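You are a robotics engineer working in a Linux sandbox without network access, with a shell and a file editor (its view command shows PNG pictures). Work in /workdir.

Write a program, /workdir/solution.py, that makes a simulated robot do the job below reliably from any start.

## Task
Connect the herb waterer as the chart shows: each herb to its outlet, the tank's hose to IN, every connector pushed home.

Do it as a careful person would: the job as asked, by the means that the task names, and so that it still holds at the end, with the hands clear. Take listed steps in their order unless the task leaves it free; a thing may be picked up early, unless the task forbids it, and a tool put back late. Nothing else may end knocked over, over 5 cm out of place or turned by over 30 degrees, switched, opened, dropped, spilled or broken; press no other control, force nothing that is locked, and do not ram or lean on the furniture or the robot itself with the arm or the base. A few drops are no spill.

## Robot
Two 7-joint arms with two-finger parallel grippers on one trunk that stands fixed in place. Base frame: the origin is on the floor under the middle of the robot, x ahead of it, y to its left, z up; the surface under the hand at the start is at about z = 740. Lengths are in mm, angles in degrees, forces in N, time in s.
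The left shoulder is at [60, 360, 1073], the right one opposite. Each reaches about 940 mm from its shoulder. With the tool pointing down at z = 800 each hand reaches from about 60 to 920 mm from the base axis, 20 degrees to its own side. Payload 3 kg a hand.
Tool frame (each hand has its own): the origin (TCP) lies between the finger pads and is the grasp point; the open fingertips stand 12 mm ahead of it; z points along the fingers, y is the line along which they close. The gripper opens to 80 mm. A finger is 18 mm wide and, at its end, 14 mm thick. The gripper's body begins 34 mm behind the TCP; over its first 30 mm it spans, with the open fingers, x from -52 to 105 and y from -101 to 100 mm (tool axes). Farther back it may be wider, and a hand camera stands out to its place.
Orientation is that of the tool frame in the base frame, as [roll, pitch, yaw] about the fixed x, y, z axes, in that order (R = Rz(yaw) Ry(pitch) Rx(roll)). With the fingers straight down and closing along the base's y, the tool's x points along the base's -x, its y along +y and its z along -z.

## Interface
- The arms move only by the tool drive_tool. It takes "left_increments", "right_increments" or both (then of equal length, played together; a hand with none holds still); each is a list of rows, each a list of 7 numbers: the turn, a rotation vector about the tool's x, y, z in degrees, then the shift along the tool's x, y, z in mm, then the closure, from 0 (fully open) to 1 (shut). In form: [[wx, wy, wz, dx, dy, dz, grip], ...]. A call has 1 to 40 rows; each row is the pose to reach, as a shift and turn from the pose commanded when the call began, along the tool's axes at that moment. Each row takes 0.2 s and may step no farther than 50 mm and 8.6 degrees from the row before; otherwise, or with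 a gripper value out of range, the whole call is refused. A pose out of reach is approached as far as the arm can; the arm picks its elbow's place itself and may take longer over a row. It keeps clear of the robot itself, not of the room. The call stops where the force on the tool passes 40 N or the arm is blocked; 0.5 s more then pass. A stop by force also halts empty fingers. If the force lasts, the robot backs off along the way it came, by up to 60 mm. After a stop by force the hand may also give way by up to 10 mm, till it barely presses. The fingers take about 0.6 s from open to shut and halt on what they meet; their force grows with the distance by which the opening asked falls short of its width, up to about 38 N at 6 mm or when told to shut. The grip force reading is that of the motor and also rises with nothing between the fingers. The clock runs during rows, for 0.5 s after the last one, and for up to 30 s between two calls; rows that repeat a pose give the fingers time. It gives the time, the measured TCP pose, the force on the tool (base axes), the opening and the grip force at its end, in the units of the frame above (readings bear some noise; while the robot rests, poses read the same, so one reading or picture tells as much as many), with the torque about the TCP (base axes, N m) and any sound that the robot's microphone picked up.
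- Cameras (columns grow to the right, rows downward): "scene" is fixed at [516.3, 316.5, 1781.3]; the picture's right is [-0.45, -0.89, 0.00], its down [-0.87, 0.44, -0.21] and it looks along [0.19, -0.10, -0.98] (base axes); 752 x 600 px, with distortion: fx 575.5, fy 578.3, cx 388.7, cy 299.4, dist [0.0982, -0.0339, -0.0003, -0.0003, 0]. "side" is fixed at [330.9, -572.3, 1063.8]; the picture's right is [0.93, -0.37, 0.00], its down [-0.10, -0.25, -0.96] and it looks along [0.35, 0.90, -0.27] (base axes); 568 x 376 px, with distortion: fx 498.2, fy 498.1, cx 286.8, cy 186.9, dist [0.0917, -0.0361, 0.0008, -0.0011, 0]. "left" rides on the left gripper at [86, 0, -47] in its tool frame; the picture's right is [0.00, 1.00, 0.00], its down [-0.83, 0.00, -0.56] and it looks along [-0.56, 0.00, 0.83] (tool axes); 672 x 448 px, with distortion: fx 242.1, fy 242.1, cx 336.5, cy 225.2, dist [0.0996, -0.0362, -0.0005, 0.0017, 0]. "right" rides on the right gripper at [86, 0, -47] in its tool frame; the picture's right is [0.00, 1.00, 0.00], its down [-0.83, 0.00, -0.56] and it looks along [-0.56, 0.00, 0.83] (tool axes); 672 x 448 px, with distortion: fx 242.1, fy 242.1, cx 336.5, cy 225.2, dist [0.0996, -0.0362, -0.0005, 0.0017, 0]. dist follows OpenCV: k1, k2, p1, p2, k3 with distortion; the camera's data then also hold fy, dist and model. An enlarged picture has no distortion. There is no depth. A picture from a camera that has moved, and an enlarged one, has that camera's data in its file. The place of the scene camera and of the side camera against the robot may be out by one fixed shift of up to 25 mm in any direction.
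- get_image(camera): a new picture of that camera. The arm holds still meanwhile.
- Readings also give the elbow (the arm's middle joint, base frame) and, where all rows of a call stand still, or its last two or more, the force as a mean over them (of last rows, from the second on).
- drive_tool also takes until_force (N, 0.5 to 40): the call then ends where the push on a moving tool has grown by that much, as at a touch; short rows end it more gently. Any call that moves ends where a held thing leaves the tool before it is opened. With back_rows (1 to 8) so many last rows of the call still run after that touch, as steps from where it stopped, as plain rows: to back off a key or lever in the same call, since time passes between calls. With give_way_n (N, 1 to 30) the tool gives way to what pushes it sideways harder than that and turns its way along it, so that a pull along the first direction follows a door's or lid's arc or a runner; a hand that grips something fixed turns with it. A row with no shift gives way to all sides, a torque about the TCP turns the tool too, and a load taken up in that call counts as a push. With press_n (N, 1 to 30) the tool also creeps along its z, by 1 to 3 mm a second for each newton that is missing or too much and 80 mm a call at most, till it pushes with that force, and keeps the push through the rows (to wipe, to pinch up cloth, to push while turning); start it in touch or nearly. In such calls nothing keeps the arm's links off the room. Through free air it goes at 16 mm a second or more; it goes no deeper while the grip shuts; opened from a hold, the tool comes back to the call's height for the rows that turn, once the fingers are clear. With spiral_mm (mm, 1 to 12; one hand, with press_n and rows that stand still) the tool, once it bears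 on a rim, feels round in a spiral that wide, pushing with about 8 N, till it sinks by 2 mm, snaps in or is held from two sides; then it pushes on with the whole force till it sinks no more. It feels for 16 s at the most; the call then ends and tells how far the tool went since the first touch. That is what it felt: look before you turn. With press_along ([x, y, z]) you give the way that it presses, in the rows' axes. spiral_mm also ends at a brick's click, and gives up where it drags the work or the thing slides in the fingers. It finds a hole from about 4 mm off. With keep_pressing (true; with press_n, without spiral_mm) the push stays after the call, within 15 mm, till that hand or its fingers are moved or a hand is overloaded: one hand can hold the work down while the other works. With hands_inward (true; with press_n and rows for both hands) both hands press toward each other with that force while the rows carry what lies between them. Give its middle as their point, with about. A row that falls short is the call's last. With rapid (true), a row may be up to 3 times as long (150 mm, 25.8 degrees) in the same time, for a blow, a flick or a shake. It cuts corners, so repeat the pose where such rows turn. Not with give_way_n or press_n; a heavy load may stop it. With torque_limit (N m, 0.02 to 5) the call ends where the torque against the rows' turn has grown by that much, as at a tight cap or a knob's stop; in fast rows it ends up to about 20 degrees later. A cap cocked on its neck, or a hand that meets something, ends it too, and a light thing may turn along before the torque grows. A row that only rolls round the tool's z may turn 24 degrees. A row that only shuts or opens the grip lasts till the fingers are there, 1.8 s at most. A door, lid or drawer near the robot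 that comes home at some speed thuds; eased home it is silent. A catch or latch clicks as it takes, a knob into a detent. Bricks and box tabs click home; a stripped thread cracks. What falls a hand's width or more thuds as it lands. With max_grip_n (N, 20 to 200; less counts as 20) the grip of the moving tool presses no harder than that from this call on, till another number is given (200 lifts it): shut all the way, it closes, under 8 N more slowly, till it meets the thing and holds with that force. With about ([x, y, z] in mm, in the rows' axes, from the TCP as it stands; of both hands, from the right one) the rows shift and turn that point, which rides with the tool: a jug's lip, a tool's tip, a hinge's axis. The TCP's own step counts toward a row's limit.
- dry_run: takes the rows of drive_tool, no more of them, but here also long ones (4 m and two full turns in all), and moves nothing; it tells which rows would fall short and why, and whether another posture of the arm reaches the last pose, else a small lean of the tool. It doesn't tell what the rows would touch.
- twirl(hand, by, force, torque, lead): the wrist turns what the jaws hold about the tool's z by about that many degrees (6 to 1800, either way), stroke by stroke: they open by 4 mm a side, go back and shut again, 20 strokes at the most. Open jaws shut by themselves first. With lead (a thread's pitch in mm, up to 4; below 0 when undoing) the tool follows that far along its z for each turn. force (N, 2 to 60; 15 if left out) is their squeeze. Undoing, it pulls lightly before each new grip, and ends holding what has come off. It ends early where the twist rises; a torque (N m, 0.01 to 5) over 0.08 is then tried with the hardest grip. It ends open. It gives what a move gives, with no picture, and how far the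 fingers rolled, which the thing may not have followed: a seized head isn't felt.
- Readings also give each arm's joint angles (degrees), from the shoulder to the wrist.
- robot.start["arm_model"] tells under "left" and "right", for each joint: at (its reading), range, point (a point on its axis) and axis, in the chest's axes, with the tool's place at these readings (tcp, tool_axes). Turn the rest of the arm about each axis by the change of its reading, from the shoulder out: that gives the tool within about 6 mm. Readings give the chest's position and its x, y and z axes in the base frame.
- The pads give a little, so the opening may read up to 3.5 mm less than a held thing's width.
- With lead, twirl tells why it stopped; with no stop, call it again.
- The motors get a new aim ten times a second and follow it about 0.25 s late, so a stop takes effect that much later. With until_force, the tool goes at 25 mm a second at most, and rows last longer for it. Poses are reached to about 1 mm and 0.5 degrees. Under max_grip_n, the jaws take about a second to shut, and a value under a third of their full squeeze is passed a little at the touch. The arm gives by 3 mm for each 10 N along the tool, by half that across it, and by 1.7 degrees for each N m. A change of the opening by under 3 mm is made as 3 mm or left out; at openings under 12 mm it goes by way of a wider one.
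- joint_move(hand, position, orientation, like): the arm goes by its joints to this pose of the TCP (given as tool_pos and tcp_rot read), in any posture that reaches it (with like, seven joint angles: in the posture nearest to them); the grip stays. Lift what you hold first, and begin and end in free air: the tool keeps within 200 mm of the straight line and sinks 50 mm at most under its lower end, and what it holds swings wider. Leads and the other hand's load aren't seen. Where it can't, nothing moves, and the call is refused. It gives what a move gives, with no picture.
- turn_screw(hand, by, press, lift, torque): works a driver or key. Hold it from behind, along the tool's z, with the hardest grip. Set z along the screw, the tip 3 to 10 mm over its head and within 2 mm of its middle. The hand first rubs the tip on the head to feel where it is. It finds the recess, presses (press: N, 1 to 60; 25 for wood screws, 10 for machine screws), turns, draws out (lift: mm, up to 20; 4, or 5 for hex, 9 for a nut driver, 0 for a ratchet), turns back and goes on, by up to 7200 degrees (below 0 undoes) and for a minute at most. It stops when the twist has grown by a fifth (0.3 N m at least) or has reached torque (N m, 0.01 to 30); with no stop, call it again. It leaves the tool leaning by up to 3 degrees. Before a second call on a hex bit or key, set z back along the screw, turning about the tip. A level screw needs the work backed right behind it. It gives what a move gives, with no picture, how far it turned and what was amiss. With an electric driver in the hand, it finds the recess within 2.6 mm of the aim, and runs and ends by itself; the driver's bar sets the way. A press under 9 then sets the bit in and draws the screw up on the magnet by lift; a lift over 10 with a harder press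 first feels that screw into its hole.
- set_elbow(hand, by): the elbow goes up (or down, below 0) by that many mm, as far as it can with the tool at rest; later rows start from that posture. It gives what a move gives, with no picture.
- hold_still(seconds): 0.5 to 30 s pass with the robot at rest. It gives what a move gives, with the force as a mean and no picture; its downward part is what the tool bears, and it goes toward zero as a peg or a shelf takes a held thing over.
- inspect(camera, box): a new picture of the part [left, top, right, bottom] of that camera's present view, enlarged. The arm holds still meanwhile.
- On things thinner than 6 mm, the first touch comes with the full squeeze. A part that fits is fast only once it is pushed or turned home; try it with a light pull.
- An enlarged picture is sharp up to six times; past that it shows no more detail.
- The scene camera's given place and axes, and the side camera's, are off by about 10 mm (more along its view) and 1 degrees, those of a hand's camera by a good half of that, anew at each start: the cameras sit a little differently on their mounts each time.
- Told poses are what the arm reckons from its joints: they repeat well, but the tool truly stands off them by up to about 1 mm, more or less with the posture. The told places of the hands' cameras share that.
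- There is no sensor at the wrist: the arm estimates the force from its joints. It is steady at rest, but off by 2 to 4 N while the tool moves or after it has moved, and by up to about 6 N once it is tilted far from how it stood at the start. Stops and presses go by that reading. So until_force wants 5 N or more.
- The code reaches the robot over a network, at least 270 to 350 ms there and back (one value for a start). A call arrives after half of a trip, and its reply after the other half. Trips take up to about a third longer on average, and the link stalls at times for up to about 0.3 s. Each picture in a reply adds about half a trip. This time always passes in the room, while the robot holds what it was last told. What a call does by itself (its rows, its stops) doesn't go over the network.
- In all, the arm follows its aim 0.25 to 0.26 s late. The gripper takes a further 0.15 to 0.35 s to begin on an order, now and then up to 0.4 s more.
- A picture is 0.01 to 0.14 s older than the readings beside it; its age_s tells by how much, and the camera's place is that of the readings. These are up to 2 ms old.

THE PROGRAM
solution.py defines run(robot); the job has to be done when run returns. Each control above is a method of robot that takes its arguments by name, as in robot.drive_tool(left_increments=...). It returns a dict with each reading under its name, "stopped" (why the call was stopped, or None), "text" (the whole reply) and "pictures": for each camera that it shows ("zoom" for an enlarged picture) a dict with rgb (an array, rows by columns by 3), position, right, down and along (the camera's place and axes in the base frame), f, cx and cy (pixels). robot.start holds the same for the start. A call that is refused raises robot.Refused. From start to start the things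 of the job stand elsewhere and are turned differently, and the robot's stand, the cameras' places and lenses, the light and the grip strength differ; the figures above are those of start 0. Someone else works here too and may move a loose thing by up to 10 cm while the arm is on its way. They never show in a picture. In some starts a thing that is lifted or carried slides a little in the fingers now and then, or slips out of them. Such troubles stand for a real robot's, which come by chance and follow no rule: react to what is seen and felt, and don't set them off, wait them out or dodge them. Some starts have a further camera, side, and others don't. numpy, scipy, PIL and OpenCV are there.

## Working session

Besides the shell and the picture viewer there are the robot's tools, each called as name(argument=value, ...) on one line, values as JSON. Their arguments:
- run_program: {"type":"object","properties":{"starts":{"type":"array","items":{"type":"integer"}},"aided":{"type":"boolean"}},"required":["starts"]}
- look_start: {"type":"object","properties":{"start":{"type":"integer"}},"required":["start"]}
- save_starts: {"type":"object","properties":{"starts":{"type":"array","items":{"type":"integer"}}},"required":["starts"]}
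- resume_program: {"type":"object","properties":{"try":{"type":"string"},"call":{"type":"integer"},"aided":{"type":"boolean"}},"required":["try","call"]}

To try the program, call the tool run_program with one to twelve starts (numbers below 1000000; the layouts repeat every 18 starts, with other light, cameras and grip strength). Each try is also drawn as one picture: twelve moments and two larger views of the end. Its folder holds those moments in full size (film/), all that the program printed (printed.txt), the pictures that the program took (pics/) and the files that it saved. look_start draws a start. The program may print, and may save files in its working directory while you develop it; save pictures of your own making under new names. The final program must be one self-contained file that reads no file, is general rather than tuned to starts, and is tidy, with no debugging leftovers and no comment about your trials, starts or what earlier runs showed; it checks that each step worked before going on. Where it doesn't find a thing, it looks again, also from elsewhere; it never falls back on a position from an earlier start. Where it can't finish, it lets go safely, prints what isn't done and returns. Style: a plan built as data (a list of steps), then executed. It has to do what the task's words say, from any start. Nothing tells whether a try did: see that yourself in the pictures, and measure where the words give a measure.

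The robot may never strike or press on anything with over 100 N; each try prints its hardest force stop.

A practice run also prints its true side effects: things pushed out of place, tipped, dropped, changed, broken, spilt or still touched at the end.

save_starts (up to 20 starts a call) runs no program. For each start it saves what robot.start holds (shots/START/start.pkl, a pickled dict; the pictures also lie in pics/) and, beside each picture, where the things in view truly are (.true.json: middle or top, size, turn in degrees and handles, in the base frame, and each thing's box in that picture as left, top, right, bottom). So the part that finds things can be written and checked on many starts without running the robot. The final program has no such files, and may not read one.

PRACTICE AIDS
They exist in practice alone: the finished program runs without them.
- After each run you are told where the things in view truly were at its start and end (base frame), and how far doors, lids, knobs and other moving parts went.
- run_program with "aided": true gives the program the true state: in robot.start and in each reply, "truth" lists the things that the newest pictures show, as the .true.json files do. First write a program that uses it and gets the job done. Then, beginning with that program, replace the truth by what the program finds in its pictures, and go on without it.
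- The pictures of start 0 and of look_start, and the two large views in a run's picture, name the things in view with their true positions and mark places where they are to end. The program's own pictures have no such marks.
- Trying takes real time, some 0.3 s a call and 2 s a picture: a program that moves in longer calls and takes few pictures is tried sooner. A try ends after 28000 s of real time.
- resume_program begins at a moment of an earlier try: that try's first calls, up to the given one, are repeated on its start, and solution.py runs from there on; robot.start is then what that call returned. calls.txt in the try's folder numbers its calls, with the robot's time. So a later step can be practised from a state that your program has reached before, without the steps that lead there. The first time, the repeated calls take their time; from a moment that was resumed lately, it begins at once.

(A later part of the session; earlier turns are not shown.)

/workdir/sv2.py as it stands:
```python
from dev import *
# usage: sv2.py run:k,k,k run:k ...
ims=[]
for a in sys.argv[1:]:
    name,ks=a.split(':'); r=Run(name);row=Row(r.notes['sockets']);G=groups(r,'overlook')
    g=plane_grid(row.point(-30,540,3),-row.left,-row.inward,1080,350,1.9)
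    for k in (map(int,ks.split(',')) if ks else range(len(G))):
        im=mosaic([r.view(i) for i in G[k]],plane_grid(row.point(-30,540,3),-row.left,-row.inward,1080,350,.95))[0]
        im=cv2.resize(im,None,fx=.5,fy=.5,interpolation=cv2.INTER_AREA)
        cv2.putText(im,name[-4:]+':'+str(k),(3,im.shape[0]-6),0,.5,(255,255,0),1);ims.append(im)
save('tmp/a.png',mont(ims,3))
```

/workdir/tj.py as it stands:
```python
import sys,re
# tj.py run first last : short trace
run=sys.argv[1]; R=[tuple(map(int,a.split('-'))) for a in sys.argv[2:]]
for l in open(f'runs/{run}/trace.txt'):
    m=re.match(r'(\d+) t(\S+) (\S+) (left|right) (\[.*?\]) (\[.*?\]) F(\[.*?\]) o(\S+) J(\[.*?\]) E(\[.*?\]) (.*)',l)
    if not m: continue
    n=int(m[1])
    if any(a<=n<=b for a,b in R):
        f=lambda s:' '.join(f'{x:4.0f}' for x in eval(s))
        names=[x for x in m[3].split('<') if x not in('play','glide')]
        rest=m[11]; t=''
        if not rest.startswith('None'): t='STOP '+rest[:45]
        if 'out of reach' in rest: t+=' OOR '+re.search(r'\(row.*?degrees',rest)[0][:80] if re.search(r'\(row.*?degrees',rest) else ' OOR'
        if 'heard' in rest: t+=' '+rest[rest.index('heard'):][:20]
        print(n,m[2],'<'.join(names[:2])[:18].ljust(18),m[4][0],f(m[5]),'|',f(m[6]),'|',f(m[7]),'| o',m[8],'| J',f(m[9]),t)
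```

View /workdir/tmp/a.png

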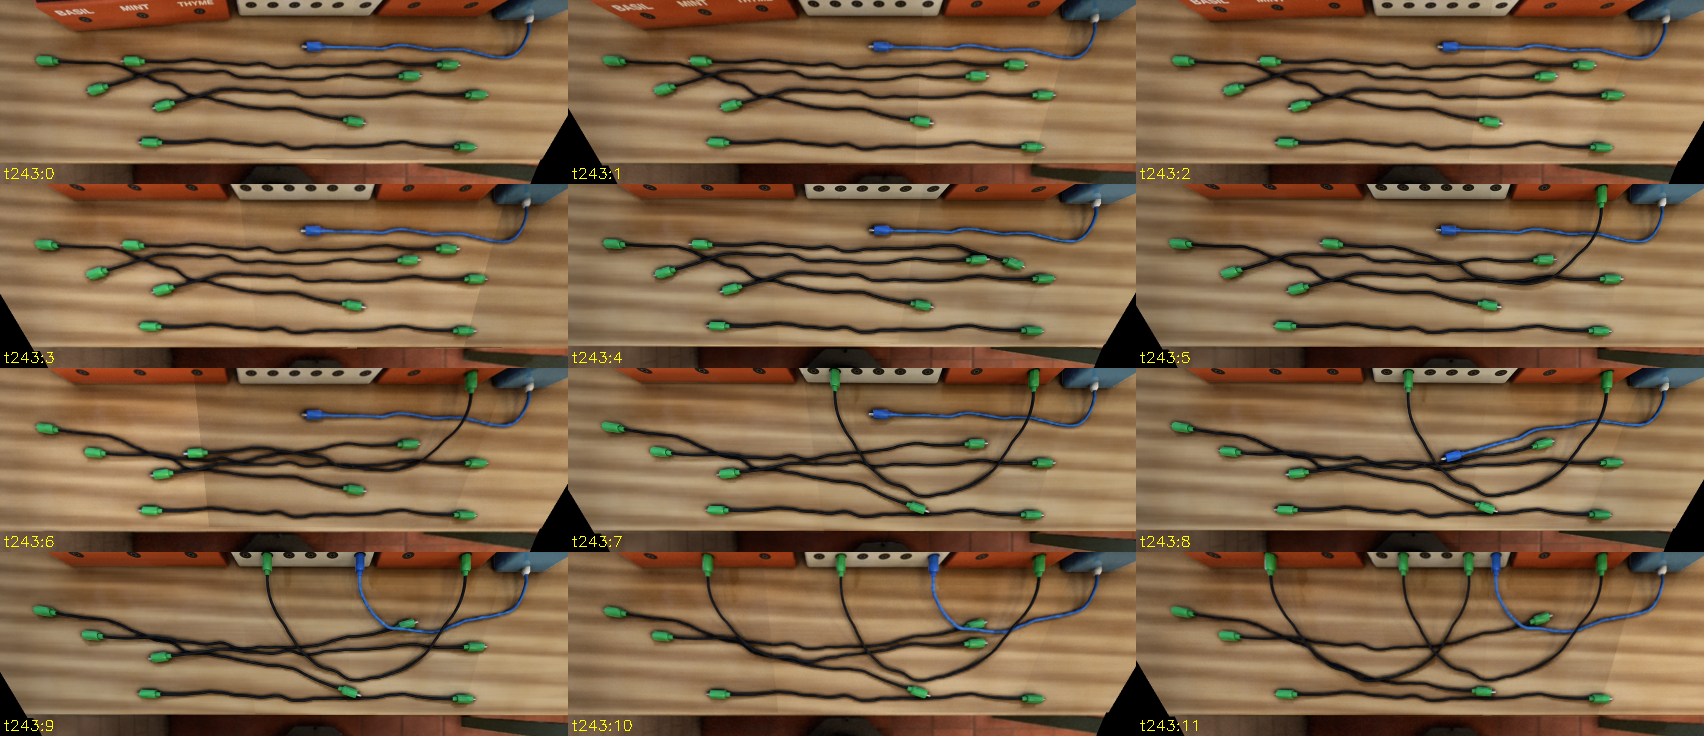

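```bash
cd /workdir && python sv2.py 045_start243:12,13,14,15,16,17,18,19,20; python tj.py 045_start243 408-456 | cut -c1-125
```

```text
408 810.6 swing<park         l  349  430 1080 |  180    0  180 |   -1   -0   -2 | o 21.8 | J  -14  -48    0  159    0   69  -
409 814.2 swing<fly          r  329 -261  910 |  180   28   95 |   -1   -1    0 | o 0.0 | J  -26  -47   73  167   27   50   9
410 815.9 move<fly           r  329 -261  849 | -180   28   95 |   -3    0   -1 | o 22.1 | J  -40  -41   92  167   33   38   
412 818.0 move<take          r  329 -262  795 | -180   28   95 |   -2    0    1 | o 22.1 | J  -58  -40  113  164   42   28   
414 820.2 move<settle        r  331 -261  773 | -180   28   95 |   -3   -0   -0 | o 22.1 | J  -65  -41  121  163   46   25   
415 821.7 settle<take        r  331 -261  773 |  180   28   94 |   -3   -1   -0 | o 22.1 | J  -65  -41  121  163   46   25   
416 823.6 take<plug          r  330 -261  755 |  180   28   94 |   -3   -0   -0 | o 22.1 | J  -70  -43  127  161   49   22   
417 825.2 set_opening<take   r  330 -261  755 | -180   28   95 |   -3    0   -0 | o 14.1 | J  -70  -43  127  161   48   22   
418 828.8 tow<carry          r  329 -261  819 | -180   28   95 |   -2    0   -2 | o 14.1 | J  -49  -41  103  166   40   33   
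419 834.4 tow<carry          r  445 -246  820 | -180   28   95 |   -4   -2    1 | o 14.1 | J  -75  -46  112  147   34   36   
420 848.4 tow<carry          r  518   69  820 |  180   27 -180 |   -1   -2   -0 | o 14.1 | J  -93  -42  141  122   17    9   
422 852.4 tow<sight          r  518  132  818 | -180   27 -179 |   -1   -3   -1 | o 14.1 | J  -91  -48  140  110   18   16   
425 856.0 plug<advance       r  544   99  789 | -180   25 -179 |    0   -0    1 | o 14.1 | J  -99  -49  145  110   20   13   
426 857.4 move<settle        r  546  100  788 | -180   25 -179 |   -2   -0    1 | o 14.1 | J  -99  -50  145  110   20   13   
427 858.8 settle<plug        r  547   99  788 |  180   25 -180 |   -1   -2    0 | o 14.1 | J -100  -50  146  110   20   13   
428 864.9 shift<push         r  559   99  788 | -180   24 -180 |   -7   -3    1 | o 14.1 | J -102  -50  147  107   18   15   
429 866.9 set_opening<releas r  559   99  788 | -180   24 -180 |   -2   -2    0 | o 22.1 | J -102  -50  147  108   18   15   
430 868.8 release<plug       r  556  100  814 |  180   25 -180 |   -1   -2   -0 | o 22.1 | J -100  -47  144  110   18   16   
431 870.6 gap_at<seat        r  522   99  873 |  180   10 -180 |    1   -1   -1 | o 22.1 | J -102  -35  146  110   19   35   
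433 876.7 swing<fly          r  390  -31 1159 | -180   -8 -180 |   -2   -0    1 | o 22.1 | J   60  -14  -16  119    2   80   
439 881.9 set_opening<let_go r  390  -31 1159 | -180   -8 -180 |   -2   -0    1 | o 26.2 | J   60  -14  -16  119    2   80   
440 883.5 lift_off<let_go    r  390  -31 1184 | -180   -8 -180 |   -2   -3   -0 | o 26.2 | J   60  -14  -15  116    2   83   
441 885.2 swing<fly          r  420   89 1160 | -180   -8  180 |   -1   -1    1 | o 26.2 | J   40    6   10   97    5   82   
447 891.6 swing<park         r  350 -430 1080 |  180    0  180 |    0   -1   -0 | o 26.2 | J  -14  -48    1  159    1   69  -
448 895.0 swing<fly          l  352  155  909 |  180   12 -145 |    0    0    0 | o 21.8 | J   23  -16   15  165  -15   28   
449 896.6 move<fly           l  352  155  849 |  180   12 -145 |   -1   -0   -1 | o 27.8 | J   14   -3   20  164  -36   18  1
450 899.2 move<settle        l  353  156  772 | -180   12 -145 |    0   -2   -0 | o 27.8 | J   65   18  -33  159  -50    2  1
451 900.6 settle<take        l  353  155  772 | -180   12 -144 |   -0   -4    0 | o 27.8 | J   65   18  -33  159  -49    2  1
452 902.6 take<haul_in       l  353  155  754 | -180   12 -145 |   -1   -1    2 | o 28.2 | J   70   24  -35  159  -39   -3  1
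453 904.3 set_opening<take   l  352  155  754 | -180   12 -145 |    0   -3    0 | o 4.8 | J   69   24  -35  159  -39   -3  11
454 907.4 haul_in<look_round l  450  126  774 | -180   12 -125 |   -3   -1    0 | o 5.4 | J   57   24  -23  144  -12   14  10
455 908.8 let_go<haul_in     l  450  126  774 | -180   12 -125 |   -3   -1    0 | o 5.4 | J   57   24  -23  144  -12   14  10
456 910.5 let_go<haul_in     l  450  125  760 | -180   12 -125 |   -1   -3   -1 | o 5.4 | J   56   27  -22  143  -11   12  10
```

View /workdir/tmp/a.png

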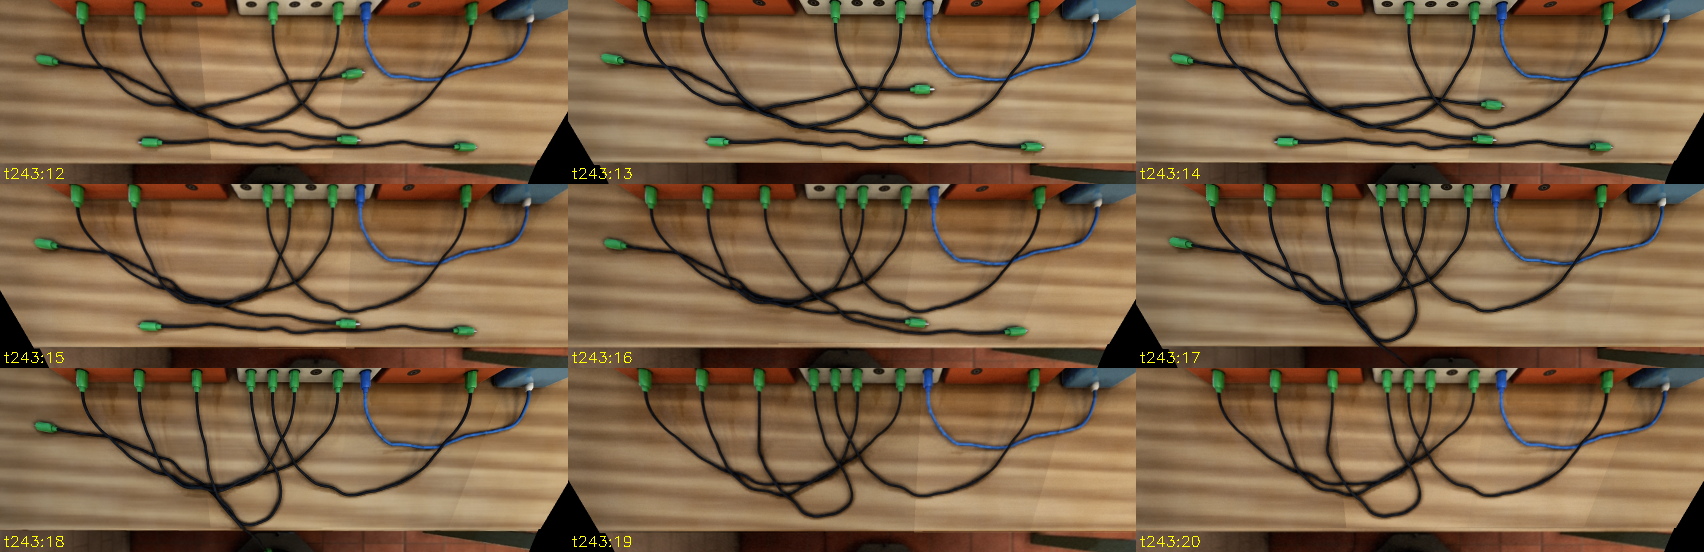

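```bash
cd /workdir; ls; wc -l src/*.py; cat src/p7_plan.py
```

```text
build.sh
chk.py
dev.py
ed.py
ev.sh
ex.py
ex0.py
exh.py
exlib.py
final.py
final.sh
fs.py
geo.py
keep
kin.py
lg.py
mm.py
mont.py
names.py
ok.py
pc.py
pe.py
pe2.py
pics
runs
shots
solution.py
src
start0
sv.py
sv2.py
sv3.py
t1.py
t10.py
t11.py
t12.py
t13.py
t14.py
t2.py
t3.py
t4.py
t5.py
t6.py
t7.py
t8.py
t9.py
tj.py
tmp
v1.py
    21 src/dev_head.py
    84 src/dev_tail.py
   356 src/p1_base.py
   177 src/p2_row.py
    97 src/p3_chart.py
   168 src/p4_conn.py
   120 src/p5_survey.py
   184 src/p5_trace.py
   788 src/p6_skills.py
   244 src/p7_plan.py
  2239 total


# -------------------------------------------------------------------- plan

# In each round a step gets so many moves, and so many that fail; the job gets so many failures in all.
ROUNDS, MOVES, FAILURES, ALL_FAILURES = 3, 16, 4, 14
# A tube's second end that is less sure than this to be the right one is moved and traced anew, so many times.
SURE, DOUBTS = 12.0, 3


@dataclass(eq=False)
class Step:
    """One connection: the sockets that the ends of one tube, or the hose's one end, go into."""
    name: str
    colour: str
    sockets: tuple
    moves: int = 0
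    failures: int = 0
    doubts: int = 0

    @property
    def is_given_up(self):
        return self.moves >= MOVES or self.failures >= FAILURES

    def give_new_chance(self):
        self.moves, self.failures = min(self.moves, MOVES - 5), min(self.failures, FAILURES - 2)

    def other_socket(self, socket):
        return self.sockets[-1 - self.sockets.index(socket)]

    def is_plugged(self, worker):
        return all(socket in worker.plugged for socket in self.sockets)

    def boots(self, worker):
        """Where the tube will leave its plugged connectors."""
        return [worker.home_of(socket, self.colour).point(TAIL) for socket in self.sockets]


def make_plan(pairs, inlet):
    """A step for each line of the chart, with its sockets from left to right."""
    pots = sorted(pot for pot, _ in pairs)
    outlets = sorted(outlet for _, outlet in pairs)
    return [*(Step(f"pot {pots.index(pot) + 1} to outlet {outlets.index(outlet) + 1} (from the left)",
                   "green", tuple(sorted((pot, outlet)))) for pot, outlet in pairs),
            Step("the tank's hose to IN", "blue", (inlet,))]


class Outlook:
    """Weighs the orders of the steps, and the tubes to use for them, by where their loops will lie:
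    a loop should neither bury a connector that is still loose nor sweep a tube off the table."""

    def __init__(self, worker, survey, plan):
        self.worker, self.survey, self.row, self.plan = worker, survey, worker.row, plan
        self.loops = {step: self.loop_of(step) for step in plan}
        self.hindrance, self.beginning = cache(self.hindrance), cache(self.beginning)
        self.sweeps, self.best = cache(self.sweeps), cache(self.best)

    def flat(self, points):
        """Points as (out, along)."""
        return self.row.measure(points)[..., :2]

    def loop_of(self, step):
        """The line along which a step's tube will lie once it is plugged in."""
        ends, length = step.boots(self.worker), TUBE_LENGTH
        if step.colour == "blue":
            ends, length = [*ends, self.row.point(30, self.flat(self.row.sockets[-1])[1] - 130, 0)], HOSE_LENGTH
        (out, along), (_, other_along) = self.flat(ends)
        angles = np.linspace(0, np.pi, 80)
        return np.column_stack([out + (reach_of(self.row, *ends, length) - out) * np.sin(angles),
                                along + (other_along - along) * (1 - np.cos(angles)) / 2])

    def beginning(self, step, tube):
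        """The drawback of the better end to begin with, that end and its socket."""
        if step.colour == "blue":
            return 0.0, tube.ends[0], step.sockets[0]
        choices = []
        ends = sorted(tube.ends, key=lambda end: -end.position @ self.row.left)
        for end, socket, boot in zip(ends, step.sockets, step.boots(self.worker)):
            lying = tube.other_end(end).point(TAIL)
            overhang = max(reach_of(self.row, boot, lying, TUBE_LENGTH - 40) - self.survey.edge + 15, 0)
            upset = abs(np.linalg.norm(lying - boot) - (TUBE_LENGTH - 50))
            choices.append((3 * overhang + 0.1 * upset, end, socket))
        return min(choices, key=lambda choice: choice[0])

    def hindrance(self, step, tube, earlier):
        """How much an earlier step's loop would cover the tube's ends where they are to be taken, and
        how much it would hook the tube when its last end is carried back along it."""
        loop, (_, first, socket) = self.loops[earlier], self.beginning(step, tube)
        anchor, goal = self.flat(self.row.sockets[[socket, step.other_socket(socket)]])[:, 1]
        places = self.flat([first.position, tube.other_end(first).position])
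        places[1, 1] = np.clip(places[1, 1], anchor - TUBE_LENGTH + 75, anchor + TUBE_LENGTH - 75)
        raked = np.maximum(places, [CARRY_OUT, -np.inf])
        gaps = np.linalg.norm(np.stack([places, raked])[:, :, None] - loop, axis=3).min(axis=(0, 2))
        out, along = self.flat(tube.points).T
        depth = np.interp(along, loop[::-1, 1], loop[::-1, 0], -np.inf, -np.inf) - out
        passed = depth[(along - places[1, 1]) * (along - goal) < 0]
        hooked = np.clip((passed.max() + 15) / 80, 0, 1) if np.any(passed < 15) else 0.0
        if "blue" in (step.colour, earlier.colour):
            return 1.5 * np.clip((45 - gaps) / 25, 0, 1), 120 * hooked
        return np.clip((45 - gaps) / 25, 0, 1), 12 * hooked + 25 * (max(depth.max(), 0) / 150) ** 2

    def sweeps(self, step, tube, other):
        """The drawback of this tube's loop pushing another tube toward the table's edge."""
        loop, own = self.loops[step], self.flat(tube.points)
        out, along = self.flat(other.points).T
        outside = out > np.interp(along, *own[np.argsort(own[:, 1])].T[::-1]) - 10
        if "blue" in (step.colour, other.ends[0].colour) or not np.any(
                outside & (along < loop[0, 1] + 100) & (along > loop[-1, 1] - 100)):
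            return 0.0
        return 200.0 if loop[:, 0].max() > self.survey.edge - 40 else 3.0

    def best(self, steps, tubes):
        """The least drawback of making these steps with these tubes, and the steps in that order with their tubes."""
        earlier = [step for step in self.plan
                   if step not in steps and (step.is_plugged(self.worker) or not step.is_given_up)]
        choices = []
        for step, tube in product(steps, tubes):
            if step.colour == tube.ends[0].colour:
                hindrances = [self.hindrance(step, tube, each) for each in earlier]
                covered = sum((cover for cover, _ in hindrances), np.zeros(2))
                later, order = self.best(tuple(each for each in steps if each is not step),
                                         tuple(each for each in tubes if each is not tube))
                drawback = (self.beginning(step, tube)[0] + 15 * np.sum(covered + covered ** 2)
                            + sum(hook for _, hook in hindrances)
                            + sum(self.sweeps(step, tube, other) for other in tubes if other is not tube)
                            + 0.5 * len(tubes) * max(15 - tube.sureness, 0))
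                choices.append((drawback + later, [(step, tube), *order]))
        return min(choices, key=lambda choice: choice[0], default=(0.0, []))


def pending(worker, plan):
    """The steps that are still to be worked on, any that is begun first."""
    steps = [step for step in plan if not step.is_plugged(worker) and not step.is_given_up]
    return sorted(steps, key=lambda step: not set(step.sockets) & set(worker.plugged))


def next_move(worker, survey, plan):
    """The step to go on with, its connector and its socket."""
    steps = pending(worker, plan)
    for socket in set(steps[0].sockets) & set(worker.plugged):
        done = worker.plugged[socket]
        tube = worker.tube_of(done)
        if not tube or tube.other_end(done) not in survey.connectors:
            raise Trouble("the tube's other end is not in sight")
        return steps[0], tube.other_end(done), steps[0].other_socket(socket)
    hoses = [Tube((end, end), NO_PATH, first_stretch(survey, end)) for end in survey.connectors if end.colour == "blue"]
    outlook = Outlook(worker, survey, plan)
    _, order = outlook.best(tuple(steps), (*worker.loose_tubes(survey), *hoses))
    if not order:
        raise Trouble("no loose tube is in sight")
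    note("ORDER", round(_), [(step.sockets, round(worker.row.measure(tube.points)[:, 0].mean())) for step, tube in order])
    return order[0][0], *outlook.beginning(*order[0])[1:]


def look_round(worker, plan, attempt):
    """Surveys the table; gives None instead if something had to be put right first."""
    survey = worker.survey([socket for step in plan if step.colour == "green" and not step.is_plugged(worker)
                            for socket in step.sockets], attempt)
    return None if worker.push_tank_back(survey) or worker.push_box_back() or worker.haul_in(survey) else survey


def advance(worker, survey, step, connector, socket):
    """Plugs a connector in and sees that it is home, or else makes that possible and safe."""
    if step.colour == "green" and (worker.clear_edge(survey, connector) or worker.pull_out(connector, socket, survey)):
        return
    grip, tube = worker.direct_grip(connector, socket, survey), worker.tube_of(connector)
    if grip and tube and tube.sureness < SURE and step.other_socket(socket) in worker.plugged and step.doubts < DOUBTS:
        step.doubts += 1
        if worker.move_aside(connector, worker.any_grips(connector, survey), survey, socket, least=70.0):
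            return
    if grip is None:
        worker.make_ready(connector, socket, survey)
        return
    home = worker.plug(grip, socket)
    if tube:
        tube.ends = tuple(home if end is connector else end for end in tube.ends)
    worker.seat(socket)


def recover(worker, step, trouble):
    """Counts a failure and frees the hand for the next attempt."""
    print(f"{step.name}: {trouble}")
    step.failures += 1
    with suppress(Trouble):
        worker.let_go(worker.active)


def connect(worker, plan):
    """Works on the steps until they are plugged or given up."""
    while pending(worker, plan) and sum(step.failures for step in plan) < ALL_FAILURES:
        step = pending(worker, plan)[0]
        try:
            survey = look_round(worker, plan, step.failures)
            if survey:
                step, connector, socket = next_move(worker, survey, plan)
                note("MOVE", step.name[:17], socket, worker.row.measure(connector.position), round(connector.yaw), worker.tube_of(connector) and round(worker.tube_of(connector).sureness), [round(t.sureness) for t in worker.tubes], len(survey.connectors), survey.edge)
                advance(worker, survey, step, connector, socket)
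        except Trouble as trouble:
            recover(worker, step, trouble)
        step.moves += 1
        if step.is_plugged(worker):
            ends = {worker.plugged[socket] for socket in step.sockets}
            worker.tubes = [tube for tube in worker.tubes if not ends & set(tube.ends)]
            for other in plan:
                other.give_new_chance()


def is_home(worker, step):
    """Checks a step's connectors, and pushes one again that has come loose."""
    try:
        for socket in step.sockets:
            if socket in worker.plugged:
                worker.seat(socket)
    except Trouble as trouble:
        recover(worker, step, trouble)
        return False
    return step.is_plugged(worker)


def execute(worker, plan):
    """Makes the connections and then checks every one; gives the steps that are not done."""
    for _ in range(ROUNDS):
        connect(worker, plan)
        with suppress(Trouble):
            worker.line_up()
        left_over = [step for step in plan if not is_home(worker, step)]
        if not left_over or sum(step.failures for step in plan) >= ALL_FAILURES:
            break
        plan = [replace(step, moves=0, failures=0) for step in plan]
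    return left_over


def run(robot):
    worker = Worker(robot)
    try:
        worker.find_sockets()
        pairs, inlet = worker.read_chart()
        left_over = execute(worker, make_plan(pairs, inlet))
        print("Not done: " + "; ".join(step.name for step in left_over) if left_over else "All connectors are home.")
    except Trouble as trouble:
        print(f"Not done: {trouble}")
    for arm in worker.arms:
        with suppress(Trouble):
            worker.park(arm)
```

```bash
cd /workdir; cat src/p6_skills.py | head -420
```

```text
# ------------------------------------------------------------------ skills

# The hand leans back and grips a connector's rear, which keeps its motor out of the plants.
GRIP_TILT, GRIP_BACK = 28.0, 9.0
# Heights of the tool over the table: fingertips just over the table, or just over the tubes.
DEEP, HIGH = 15.7, 20.5
# The widest gap at which a connector counts as home.
FLUSH = 0.55
GRIP_OPENING, TUBE_OPENINGS = 22.0, (28.0, 15.0)
FINGER_WIDTH, FINGER_THICKNESS, FINGER_AHEAD = 18.0, 14.0, 12.0
FLYING_HEIGHT, CARRY_HEIGHT, CARRY_OUT = 170.0, 80.0, 135.0
PLANT_HEIGHT, TANK_HEIGHT, TANK_WIDTH = 150.0, 130.0, 105.0
# How far the tank may stand out and leave the hand room at the socket beside it.
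TANK_LEEWAY = 22.0
# The pull at which a tube counts as caught; a box slides at a little more.
CAUGHT = 8.0

# Where the table is surveyed from; the later places serve after a failure.
VIEWPOINTS = ((175, -10, 430), (190, -70, 420), (160, 50, 420))

# The places on the hand that come nearest to things, in the tool's frame.
CAMERA_POINTS = np.array([(x, y, z) for y in np.linspace(-24, 24, 7) for x, z in ((94, -45), (111, -66))], float)
HAND_POINTS = np.array(
    [(x, y, z) for y in np.linspace(-101, 101, 21) for x, z in ((-13, -34), (13, -34), (-18, -42), (18, -42))]
    + [(-52, y, z) for y in (-40, 0, 40) for z in (-43, -81)] + list(CAMERA_POINTS)
    + [(x, y, FINGER_AHEAD) for y in np.linspace(-24, 24, 5) for x in (-9, 9)], float)


def finger_prints(pose, inner, outer):
    """Points that cover the fingertips' way, from `inner` to `outer` on both sides of the tool."""
    return pose.to_base([(x, side * y, FINGER_AHEAD) for x in np.linspace(-0.55, 0.55, 10) * FINGER_WIDTH
                         for y in np.linspace(inner, outer, 10) for side in (-1, 1)])


def gap_to(connector, points):
    """How far points are from a connector, seen from above."""
    offsets = (points - connector.position)[:, :2]
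    along, across = offsets @ heading(connector.yaw)[:2], np.abs(offsets @ heading(connector.yaw + 90)[:2])
    return min(np.hypot(np.maximum(np.maximum(first - along, along - last), 0), np.maximum(across - half, 0)).min()
               for first, last, half in ((-FRONT, FRONT, HALF_WIDTH), (TAIL, FRONT + PIN_LENGTH, 3.0)))


@dataclass
class Grip:
    """How to take a connector: by its body, `back` behind its middle, or by its tube at a given pose."""
    connector: Connector
    rise: float
    back: float = GRIP_BACK
    tilt: float = GRIP_TILT
    turn: float = 0.0
    on_tube: Pose = None
    opening: float = GRIP_OPENING
    arm: Arm = None

    def pose(self, connector=None):
        """The hand's pose, for the connector where it lies or in another place."""
        if self.on_tube:
            return self.on_tube.shifted(connector.position - self.connector.position) if connector else self.on_tube
        connector = connector or self.connector
        return Pose(connector.point(-self.back) + (self.rise - HALF_WIDTH) * UP, connector.yaw + self.turn, self.tilt)

    def holds(self):
        least, most = (2.0, 8.0) if self.on_tube else (12.0, 16.5)
        return least < self.arm.opening < most

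    def check(self):
        if not self.holds():
            raise Trouble(f"the {self.arm.name} hand's opening of {self.arm.opening:.1f} mm shows a bad grip")


@dataclass
class Held:
    """A connector between the fingers: its middle in the tool's frame, and its pitch less the hand's tilt."""
    colour: str
    position: np.ndarray
    lean: float

    @classmethod
    def of(cls, connector, pose):
        return cls(connector.colour, pose.to_tool(connector.position), connector.pitch - pose.tilt)

    def connector(self, pose):
        return Connector(self.colour, pose.to_base(self.position), pose.yaw, pose.tilt + self.lean, pose.roll)

    def pose_for(self, connector):
        """The hand's pose that puts it there, as nearly as the hand's camera and motor allow."""
        pose = Pose(np.zeros(3), connector.yaw, float(np.clip(-self.lean, GRIP_TILT - 4, GRIP_TILT + 7)))
        return pose.shifted(connector.point(FRONT + PIN_LENGTH) - self.connector(pose).point(FRONT + PIN_LENGTH))


class Worker:
    """The robot, what it knows of the equipment, and its skills."""

    def __init__(self, robot):
        link = Link(robot)
        self.arms = [Arm(link, name) for name in SIDE]
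        self.active = None
        self.row = None
        self.boxes = []
        self.tank = np.zeros((0, 2))
        self.pushed_back = set()
        self.plugged = {}
        self.tubes = []
        self.unpaired = []
        self.failed_at = []
        self.raked_at = []
        self.slid_to = []
        self.pulled_out_for = []
        self.trail = []

    # Getting about.

    def rise(self, arm):
        """Raises a hand that is too low to swing."""
        safe = (self.row.table if self.row else NOMINAL_TABLE) + FLYING_HEIGHT
        if arm.pose.position[2] < safe - 40:
            arm.glide(arm.pose.at_height(safe))

    def park(self, arm):
        rest = Pose(np.array([350.0, arm.side * 430.0, 1080.0]))
        if not arm.is_at(rest, 6.0):
            self.rise(arm)
            arm.swing(rest)

    def use(self, arm):
        """Clears the way for an arm by parking the other."""
        for other in self.arms:
            if other is not arm:
                self.park(other)
        self.active = arm
        return arm

    def fly(self, arm, pose, flipped=False):
        """Takes an empty hand to a pose, high over everything on the way."""
        self.rise(self.use(arm))
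        arm.swing(pose.at_height(max(pose.position[2], self.row.table + FLYING_HEIGHT)), flipped)
        if not arm.is_at(pose, 6.0):
            arm.move(pose)

    def hand_is_clear(self, pose, margin=5.0):
        """Whether the hand keeps off the boxes, the tank, and the plugged connectors with their raised tubes."""
        out, along, height = (self.row.measure(pose.to_base(HAND_POINTS)) - [margin, 0.0, margin]).T
        tank_out, tank_left = self.tank.max(axis=0, initial=-np.inf)
        hits = (out < tank_out) & (height < TANK_HEIGHT) & (along < tank_left + 5 + margin)
        out, alongs = out - self.row.front_at(along), self.row.measure(self.row.sockets)[:, 1]
        hits |= (out < 0) & (height < PLANT_HEIGHT) & (along < alongs[0] + 55 + margin)
        low = (out < 70) & (height < np.interp(out, [40, 70], [SOCKET_HEIGHT + HALF_WIDTH, 25.0]))
        for socket in self.plugged:
            hits |= low & (np.abs(along - alongs[socket]) < 8 + margin)
        return not hits.any()

    # Finding things.

    def find_sockets(self):
        """Finds the row of sockets and calibrates both hand cameras on it."""
        left = self.use(self.arms[0])
        line = []
        for x, y, z in ((400, 130, 1050), (330, 60, 1080), (450, 200, 1020), (330, 200, 1050)):
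            pose = Pose(np.array([x, y, z], float), 0.0, 10.0)
            left.swing(pose)
            views = [left.look_at(np.array([x + 250, y + aside, NOMINAL_TABLE + 40]), 2) for aside in (-300, 0, 300)]
            line = socket_chain([point for view in views for point in spot_sockets(view, NOMINAL_TABLE)])
            if len(line) == SOCKET_COUNT:
                break
        else:
            raise Trouble(f"{len(line)} sockets are in sight, not {SOCKET_COUNT}")
        row, views = Row(line), {arm.name: [] for arm in self.arms}
        for shift in (0, 45, -45):
            for arm, middle, far in zip(self.arms, (60, -190), (230, -110)):
                self.use(arm)
                for out, along, height, yaw, tilt, roll in (
                        (130, 0, 170, 0, -20, 0), (140, 0, 150, 0, 0, 0),
                        (130, -120 * arm.side, 130, 35 * arm.side, 10, 0),
                        (130, 0, 140, 0, 10, 25), (130, 0, 140, 0, 10, -25), (100, 0, 100, 0, 20, 0),
                        (130, 120 * arm.side, 130, -35 * arm.side, 10, 0),
                        (130, 0.8 * far, 130, 0, 20, 0), (130, 1.25 * far, 130, 0, 20, 0)):
                    along += middle + shift
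                    place = row.point(out + max(row.front_at(along), 0), along, height)
                    arm.swing(Pose(place, row.yaw + yaw, tilt, roll))
                    views[arm.name].append(arm.look())
            fit = adjust_bundle(row, views)
            if fit:
                self.row, mounts = fit
                for arm in self.arms:
                    arm.mount = mounts[arm.name]
                return
        raise Trouble("the views of the sockets do not agree")

    def read_chart(self):
        """The sockets that the chart joins; they also tell which sockets share a box."""
        row, arm = self.row, self.arms[0]
        for out, along, height in ((150, 0, 340), (180, 40, 290), (130, -30, 370)):
            self.fly(arm, Pose(row.point(out, along, height), row.yaw, 42.0))
            chart = arm.look_at(row.point(-180, 0, 170), 2)
            labels = []
            for middle in row.sockets + 25 * UP:
                if not any(view.shows([middle + 55 * row.left, middle - 55 * row.left], 15.0).all() for view in labels):
                    labels.append(arm.look_at(middle - 65 * row.left, 2.5))
            try:
                pairs, inlet = read_chart(chart, labels, row)
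            except Trouble:
                continue
            pots = {pot for pot, _ in pairs}
            self.boxes = [list(box) for _, box in groupby(range(SOCKET_COUNT), key=lambda socket: socket in pots)]
            return pairs, inlet
        raise Trouble("the chart could not be read")

    def overlook(self, attempt=0):
        """Views of the whole table from above; they also tell where the boxes stand now."""
        row, arm = self.row, self.active
        pose = Pose(row.point(*VIEWPOINTS[attempt % len(VIEWPOINTS)]), row.yaw, -8.0)
        arm = arm if arm.posture_for(pose) else self.arms[arm is self.arms[0]]
        self.fly(arm, pose)
        views = [arm.look()] + [arm.look_at(row.point(135, along, 0), 2.6) for along in (-400, -135, 135, 400)]
        self.follow_boxes(views)
        return views

    def survey(self, open_sockets, attempt):
        """Maps the table and pairs the ends of the tubes that are meant for these sockets."""
        survey = Survey(self.overlook(attempt), self.row, self.plugged.values())
        ends = [*(self.plugged[socket] for socket in open_sockets if socket in self.plugged),
                *(each for each in survey.connectors if each.colour == "green")][:len(open_sockets) + 2]
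        self.tank = survey.tank
        self.tubes = find_tubes(survey, ends, len(open_sockets), self.tubes) if open_sockets else []
        self.unpaired = [end for end in ends if not self.tube_of(end)]
        return survey

    def follow_boxes(self, views):
        """Notices where a box has been moved, by its free sockets and its plugged connectors."""
        row = self.row
        discs = np.array([disc for view in views for disc in spot_sockets(view, row.table, range(-45, 46, 15))
                          if row.measure(disc)[0] > -15]).reshape(-1, 3)
        bodies = {colour: spot_bodies(views, row, colour) for colour in ("green", "blue")}
        marks, sightings = row.sockets.copy(), [discs] * SOCKET_COUNT
        for socket, connector in self.plugged.items():
            marks[socket], sightings[socket] = connector.position, bodies[connector.colour]
        for box in self.boxes:
            others = np.delete(marks, box, axis=0)
            own = [seen[np.linalg.norm(seen[:, None] - others, axis=2).min(axis=1) > 12]
                   for seen in (sightings[socket] for socket in box)]
            places = match_box(self.row.sockets[box], marks[box], own)
            if np.linalg.norm(places - self.row.sockets[box], axis=1).max() > 5.0:
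                note("moved", box, (places - self.row.sockets[box]).T[:2].ravel())
                self.place_box(box, places)
                self.row = Row(self.row.sockets)
                self.pushed_back -= set(box)

    def place_box(self, box, places):
        """Notes new places for a box's sockets, and so for the connectors in them."""
        self.row.sockets[box] = places
        for socket, connector in self.plugged.items():
            vars(connector).update(vars(self.home_of(socket, connector.colour)))

    def free_sockets(self, box):
        return [socket for socket in box if socket not in self.plugged]

    def box_of(self, socket):
        return next(box for box in self.boxes if socket in box)

    def home_of(self, socket, colour):
        """A connector as it sits in a socket."""
        box = self.box_of(socket)
        yaw = Row(self.row.sockets[box]).yaw if len(box) > 1 else self.row.yaw
        return Connector(colour, self.row.sockets[socket] - FRONT * heading(yaw), yaw)

    # Choosing how.

    def arms_for(self, pose):
        """The arms that reach a pose, the one that is more at ease there first."""
        return sorted((arm for arm in self.arms if arm.posture_for(pose)), key=lambda arm: arm.strain(pose))

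    def has_room(self, grip, survey):
        """Whether the hand can come down and shut there without meeting anything else."""
        pose, half = grip.pose(), TUBE_RADIUS if grip.on_tube else HALF_WIDTH
        outer = grip.opening / 2 + FINGER_THICKNESS
        prints, camera = finger_prints(pose, half + 2.5, outer), pose.to_base(CAMERA_POINTS)
        others = [other for other in survey.connectors if other is not grip.connector or grip.on_tube]
        low = np.vstack([prints, camera[camera[:, 2] < self.row.table + 2 * HALF_WIDTH + 0.5]])
        if any(gap_to(other, low) < 0.5 for other in others) or not self.hand_is_clear(pose):
            return False
        between = finger_prints(pose, 0.0, 4.0) * [1, 1, 0] + (self.row.table + 14) * UP
        if not grip.on_tube and survey.cords_at(between) > 10:
            return False
        return survey.cords_at(prints) <= 3 or (grip.rise == HIGH and not survey.is_crossed(grip.connector))

    def workable(self, grips, survey):
        """Those of the grips that there is room for, once for each arm that reaches them."""
        for grip in grips:
            place, apart = grip.pose().position, 25.0 if grip.on_tube else 6.0
            if all(np.linalg.norm(place - failed) > apart for failed in self.failed_at) and self.has_room(grip, survey):
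                yield from (replace(grip, arm=arm) for arm in self.arms_for(grip.pose()))

    def direct_grip(self, connector, socket, survey):
        """The best grip by a hand that can take the connector straight to the socket, or None."""
        home = self.home_of(socket, connector.colour)
        grips = self.workable([Grip(connector, DEEP), Grip(connector, HIGH, GRIP_BACK - 1.5)], survey)
        return next((grip for grip in grips if grip.arm.posture_for(grip.pose(home).shifted(5 * home.axis))), None)

    def tube_grips(self, connector, path):
        """The grips along these points of a connector's tube."""
        for (before, point, after), turn in product(zip(path, path[2:], path[4:]), (0, 180)):
            pose = Pose(point, bearing(before - after) + turn, 12.0).at_height(self.row.table + 14.4)
            for opening in TUBE_OPENINGS:
                yield Grip(connector, DEEP, on_tube=pose.shifted(-1.0 * heading(pose.yaw)), opening=opening)

    def any_grips(self, connector, survey):
        """The grips by which a connector can at least be moved: on its body, then on its tube."""
        grips = [Grip(connector, rise, back if turn == 0 else -back, 20.0, turn)
                 for back in (3.0, -4.0, 9.0, -11.0) for rise in (DEEP, HIGH) for turn in (0.0, 180.0)]
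        return self.workable([*grips, *self.tube_grips(connector, self.path_of(connector, survey)[2:90])], survey)

    def tube_of(self, connector):
        return next((tube for tube in self.tubes if connector in tube.ends), None)

    def loose_tubes(self, survey):
        return [tube for tube in self.tubes if all(end in survey.connectors for end in tube.ends)]

    def far_end(self, connector):
        """Where a connector's tube ends; for the hose, a place beside the tank."""
        tube = self.tube_of(connector)
        return tube.other_end(connector).point(TAIL) if tube else self.row.sockets[-1]

    def path_of(self, connector, survey):
        """The points of a connector's tube from its boot on."""
        tube = self.tube_of(connector)
        return tube.path_from(connector) if tube and len(tube.path) else first_stretch(survey, connector)

    def free_place(self, grip, survey, socket, least):
        """A place at least so far off, with room round it, where a gripped connector can be laid, and taken
        to its socket from, without pulling at a plug or bowing its tube over the table's edge."""
        row, old, tube = self.row, grip.connector, self.tube_of(grip.connector)
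        anchor = self.far_end(old)
        longest = max(np.linalg.norm(old.point(TAIL) - anchor),
                      TUBE_LENGTH + (70 if tube in self.loose_tubes(survey) else -70))
        others = sum((survey.silhouette(other) for other in survey.connectors if other is not old),
                     np.zeros(survey.cords.shape, np.uint8))
        room, open_table = (cv2.distanceTransform((busy == 0).astype(np.uint8), cv2.DIST_L2, 3)
                            for busy in (others, survey.cords))
        to_grip = (grip.pose().position - old.position) * [1, 1, 0]
        places, turns = [], [0] if grip.on_tube else [0, -25, 25]
        for out, along, turn in product(range(115, 216, 10), range(-450, 451, 10), turns):
            new = Connector(old.colour, row.point(out, along, HALF_WIDTH), old.yaw + turn)
            way = new.position - old.position
            pulls = way @ unit(to_grip) > max(np.linalg.norm(way) / 2, np.linalg.norm(to_grip) / 8)
            if np.linalg.norm(way) > least and (pulls or not grip.on_tube):
                pixels = survey.pixels([new.point(ahead) for ahead in (-12, 0, 12)])
                reach = reach_of(row, anchor, new.point(TAIL), TUBE_LENGTH + 10) if tube else 0.0
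                places.append((np.linalg.norm(way) / 5 + abs(turn) / 5 + 0.7 * max(reach - survey.edge + 45, 0)
                               - min(sample(room, pixels).min(), 36)
                               - 0.5 * min(sample(open_table, pixels).min(), 12), new))
        for _, new in sorted(places, key=lambda place: place[0]):
            again = Grip(new, HIGH)
            takers = self.arms if socket is None else self.arms_for(again.pose(self.home_of(socket, old.colour)))
            if (np.linalg.norm(new.point(TAIL) - anchor) < longest
                    and grip.arm.posture_for(grip.pose(new)) and self.hand_is_clear(grip.pose(new))
                    and self.hand_is_clear(again.pose(), 12.0)
                    and any(arm.posture_for(again.pose().shifted(-20 * arm.side * row.left)) for arm in takers)):
                return new
        return None

    def rake_start(self, connector, survey):
        """An arm and a pose for its shut fingers between the boxes and a connector or its tube, or None.
        Where raking has not moved the connector, it is tried once more, farther along the tube."""
        row = self.row
        tried = [start for place, start in self.raked_at if np.linalg.norm(place - connector.position) < 8]
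        places = [(connector.point(-4), HALF_WIDTH, 19.5),
                  *((point, TUBE_RADIUS, 15.8) for point in self.path_of(connector, survey)[1:44])]
        places = [place for place in places if all(np.linalg.norm(place[0] - start) > 45 for start in tried)]
        for (place, half, height), tilt in product(places if len(tried) < 2 else [], (22.0, 28.0)):
            start = Pose(place + (half + 8) * row.inward, row.yaw, tilt).at_height(row.table + height)
            prints = finger_prints(start, 0.0, FINGER_THICKNESS)
            arms = self.arms_for(start)
            is_free = all(gap_to(each, prints) > 0.5 for each in survey.connectors)
            if arms and is_free and self.hand_is_clear(start, 2.0):
                return arms[0], start
        return None

    def best_slide(self, connectors, survey):
        """An arm, a pose for its shut fingertips on one of these connectors, and the way to slide that
        one, more or less lengthwise, so that it lies free; or None."""
        row, slides = self.row, []
        for connector, ahead, aside in product(connectors, (50, -50), (-20, 0, 20)):
            beside, tube = heading(connector.yaw + 90), self.tube_of(connector)
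            start = Pose(connector.position + aside / 5 * beside, row.yaw)
            start = start.at_height(row.table + 2 * HALF_WIDTH + FINGER_AHEAD)
            way = ahead * heading(connector.yaw) + aside * beside
            end, body = start.shifted(way), np.array([connector.point(along) + way for along in (TAIL, 0.0, FRONT)])
            arms = [arm for arm in self.arms_for(start) if arm.posture_for(end)]
            others = [other for other in survey.connectors if other is not connector]
            pulls = (ahead > 0 and tube not in self.loose_tubes(survey)
                     and np.linalg.norm(body[0] - self.far_end(connector)) > TUBE_LENGTH - 50)
            if arms and not pulls and self.hand_is_clear(start) and self.hand_is_clear(end):
                tips = finger_prints(start, 0.0, FINGER_THICKNESS)
                drawback = (abs(row.measure(end.position)[0] - 165) / 8
                            + survey.cords_at(finger_prints(end, 8.0, 24.0)) / 5
                            - min([25.0, *(gap_to(other, body) for other in others)])
                            + 20 * sum(gap_to(other, tips) == 0 for other in others)
                            + 20 * sum(np.linalg.norm(end.position - tried) < 15 for tried in self.slid_to))
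                slides.append((drawback, arms[0], start, way))
        return min(slides, key=lambda slide: slide[0])[1:] if slides else None

    # Handling.

    def take(self, grip):
        """Looks closely at a connector and grips it; gives it as it then lies."""
        arm, connector = grip.arm, grip.connector
        pose = arm.posture_for(grip.pose())
        arm.asked_opening = grip.opening
        self.failed_at.append(pose.position)
        self.fly(arm, pose.shifted(95 * UP))
        if not grip.on_tube:
            views = [arm.look_at(connector.position, 3)]
            arm.move(pose.shifted(40 * UP))
            views.append(arm.look_at(connector.position, 2.5))
            connector, agreeing = fit_connector(connector, views, [4, 4, 1, 8, 3, 10], 5.0)
            note("close", self.row.measure(connector.position), connector.yaw, connector.pitch, agreeing)
            if agreeing < 0.45:
                raise Trouble("the connector is not as it was seen")
```

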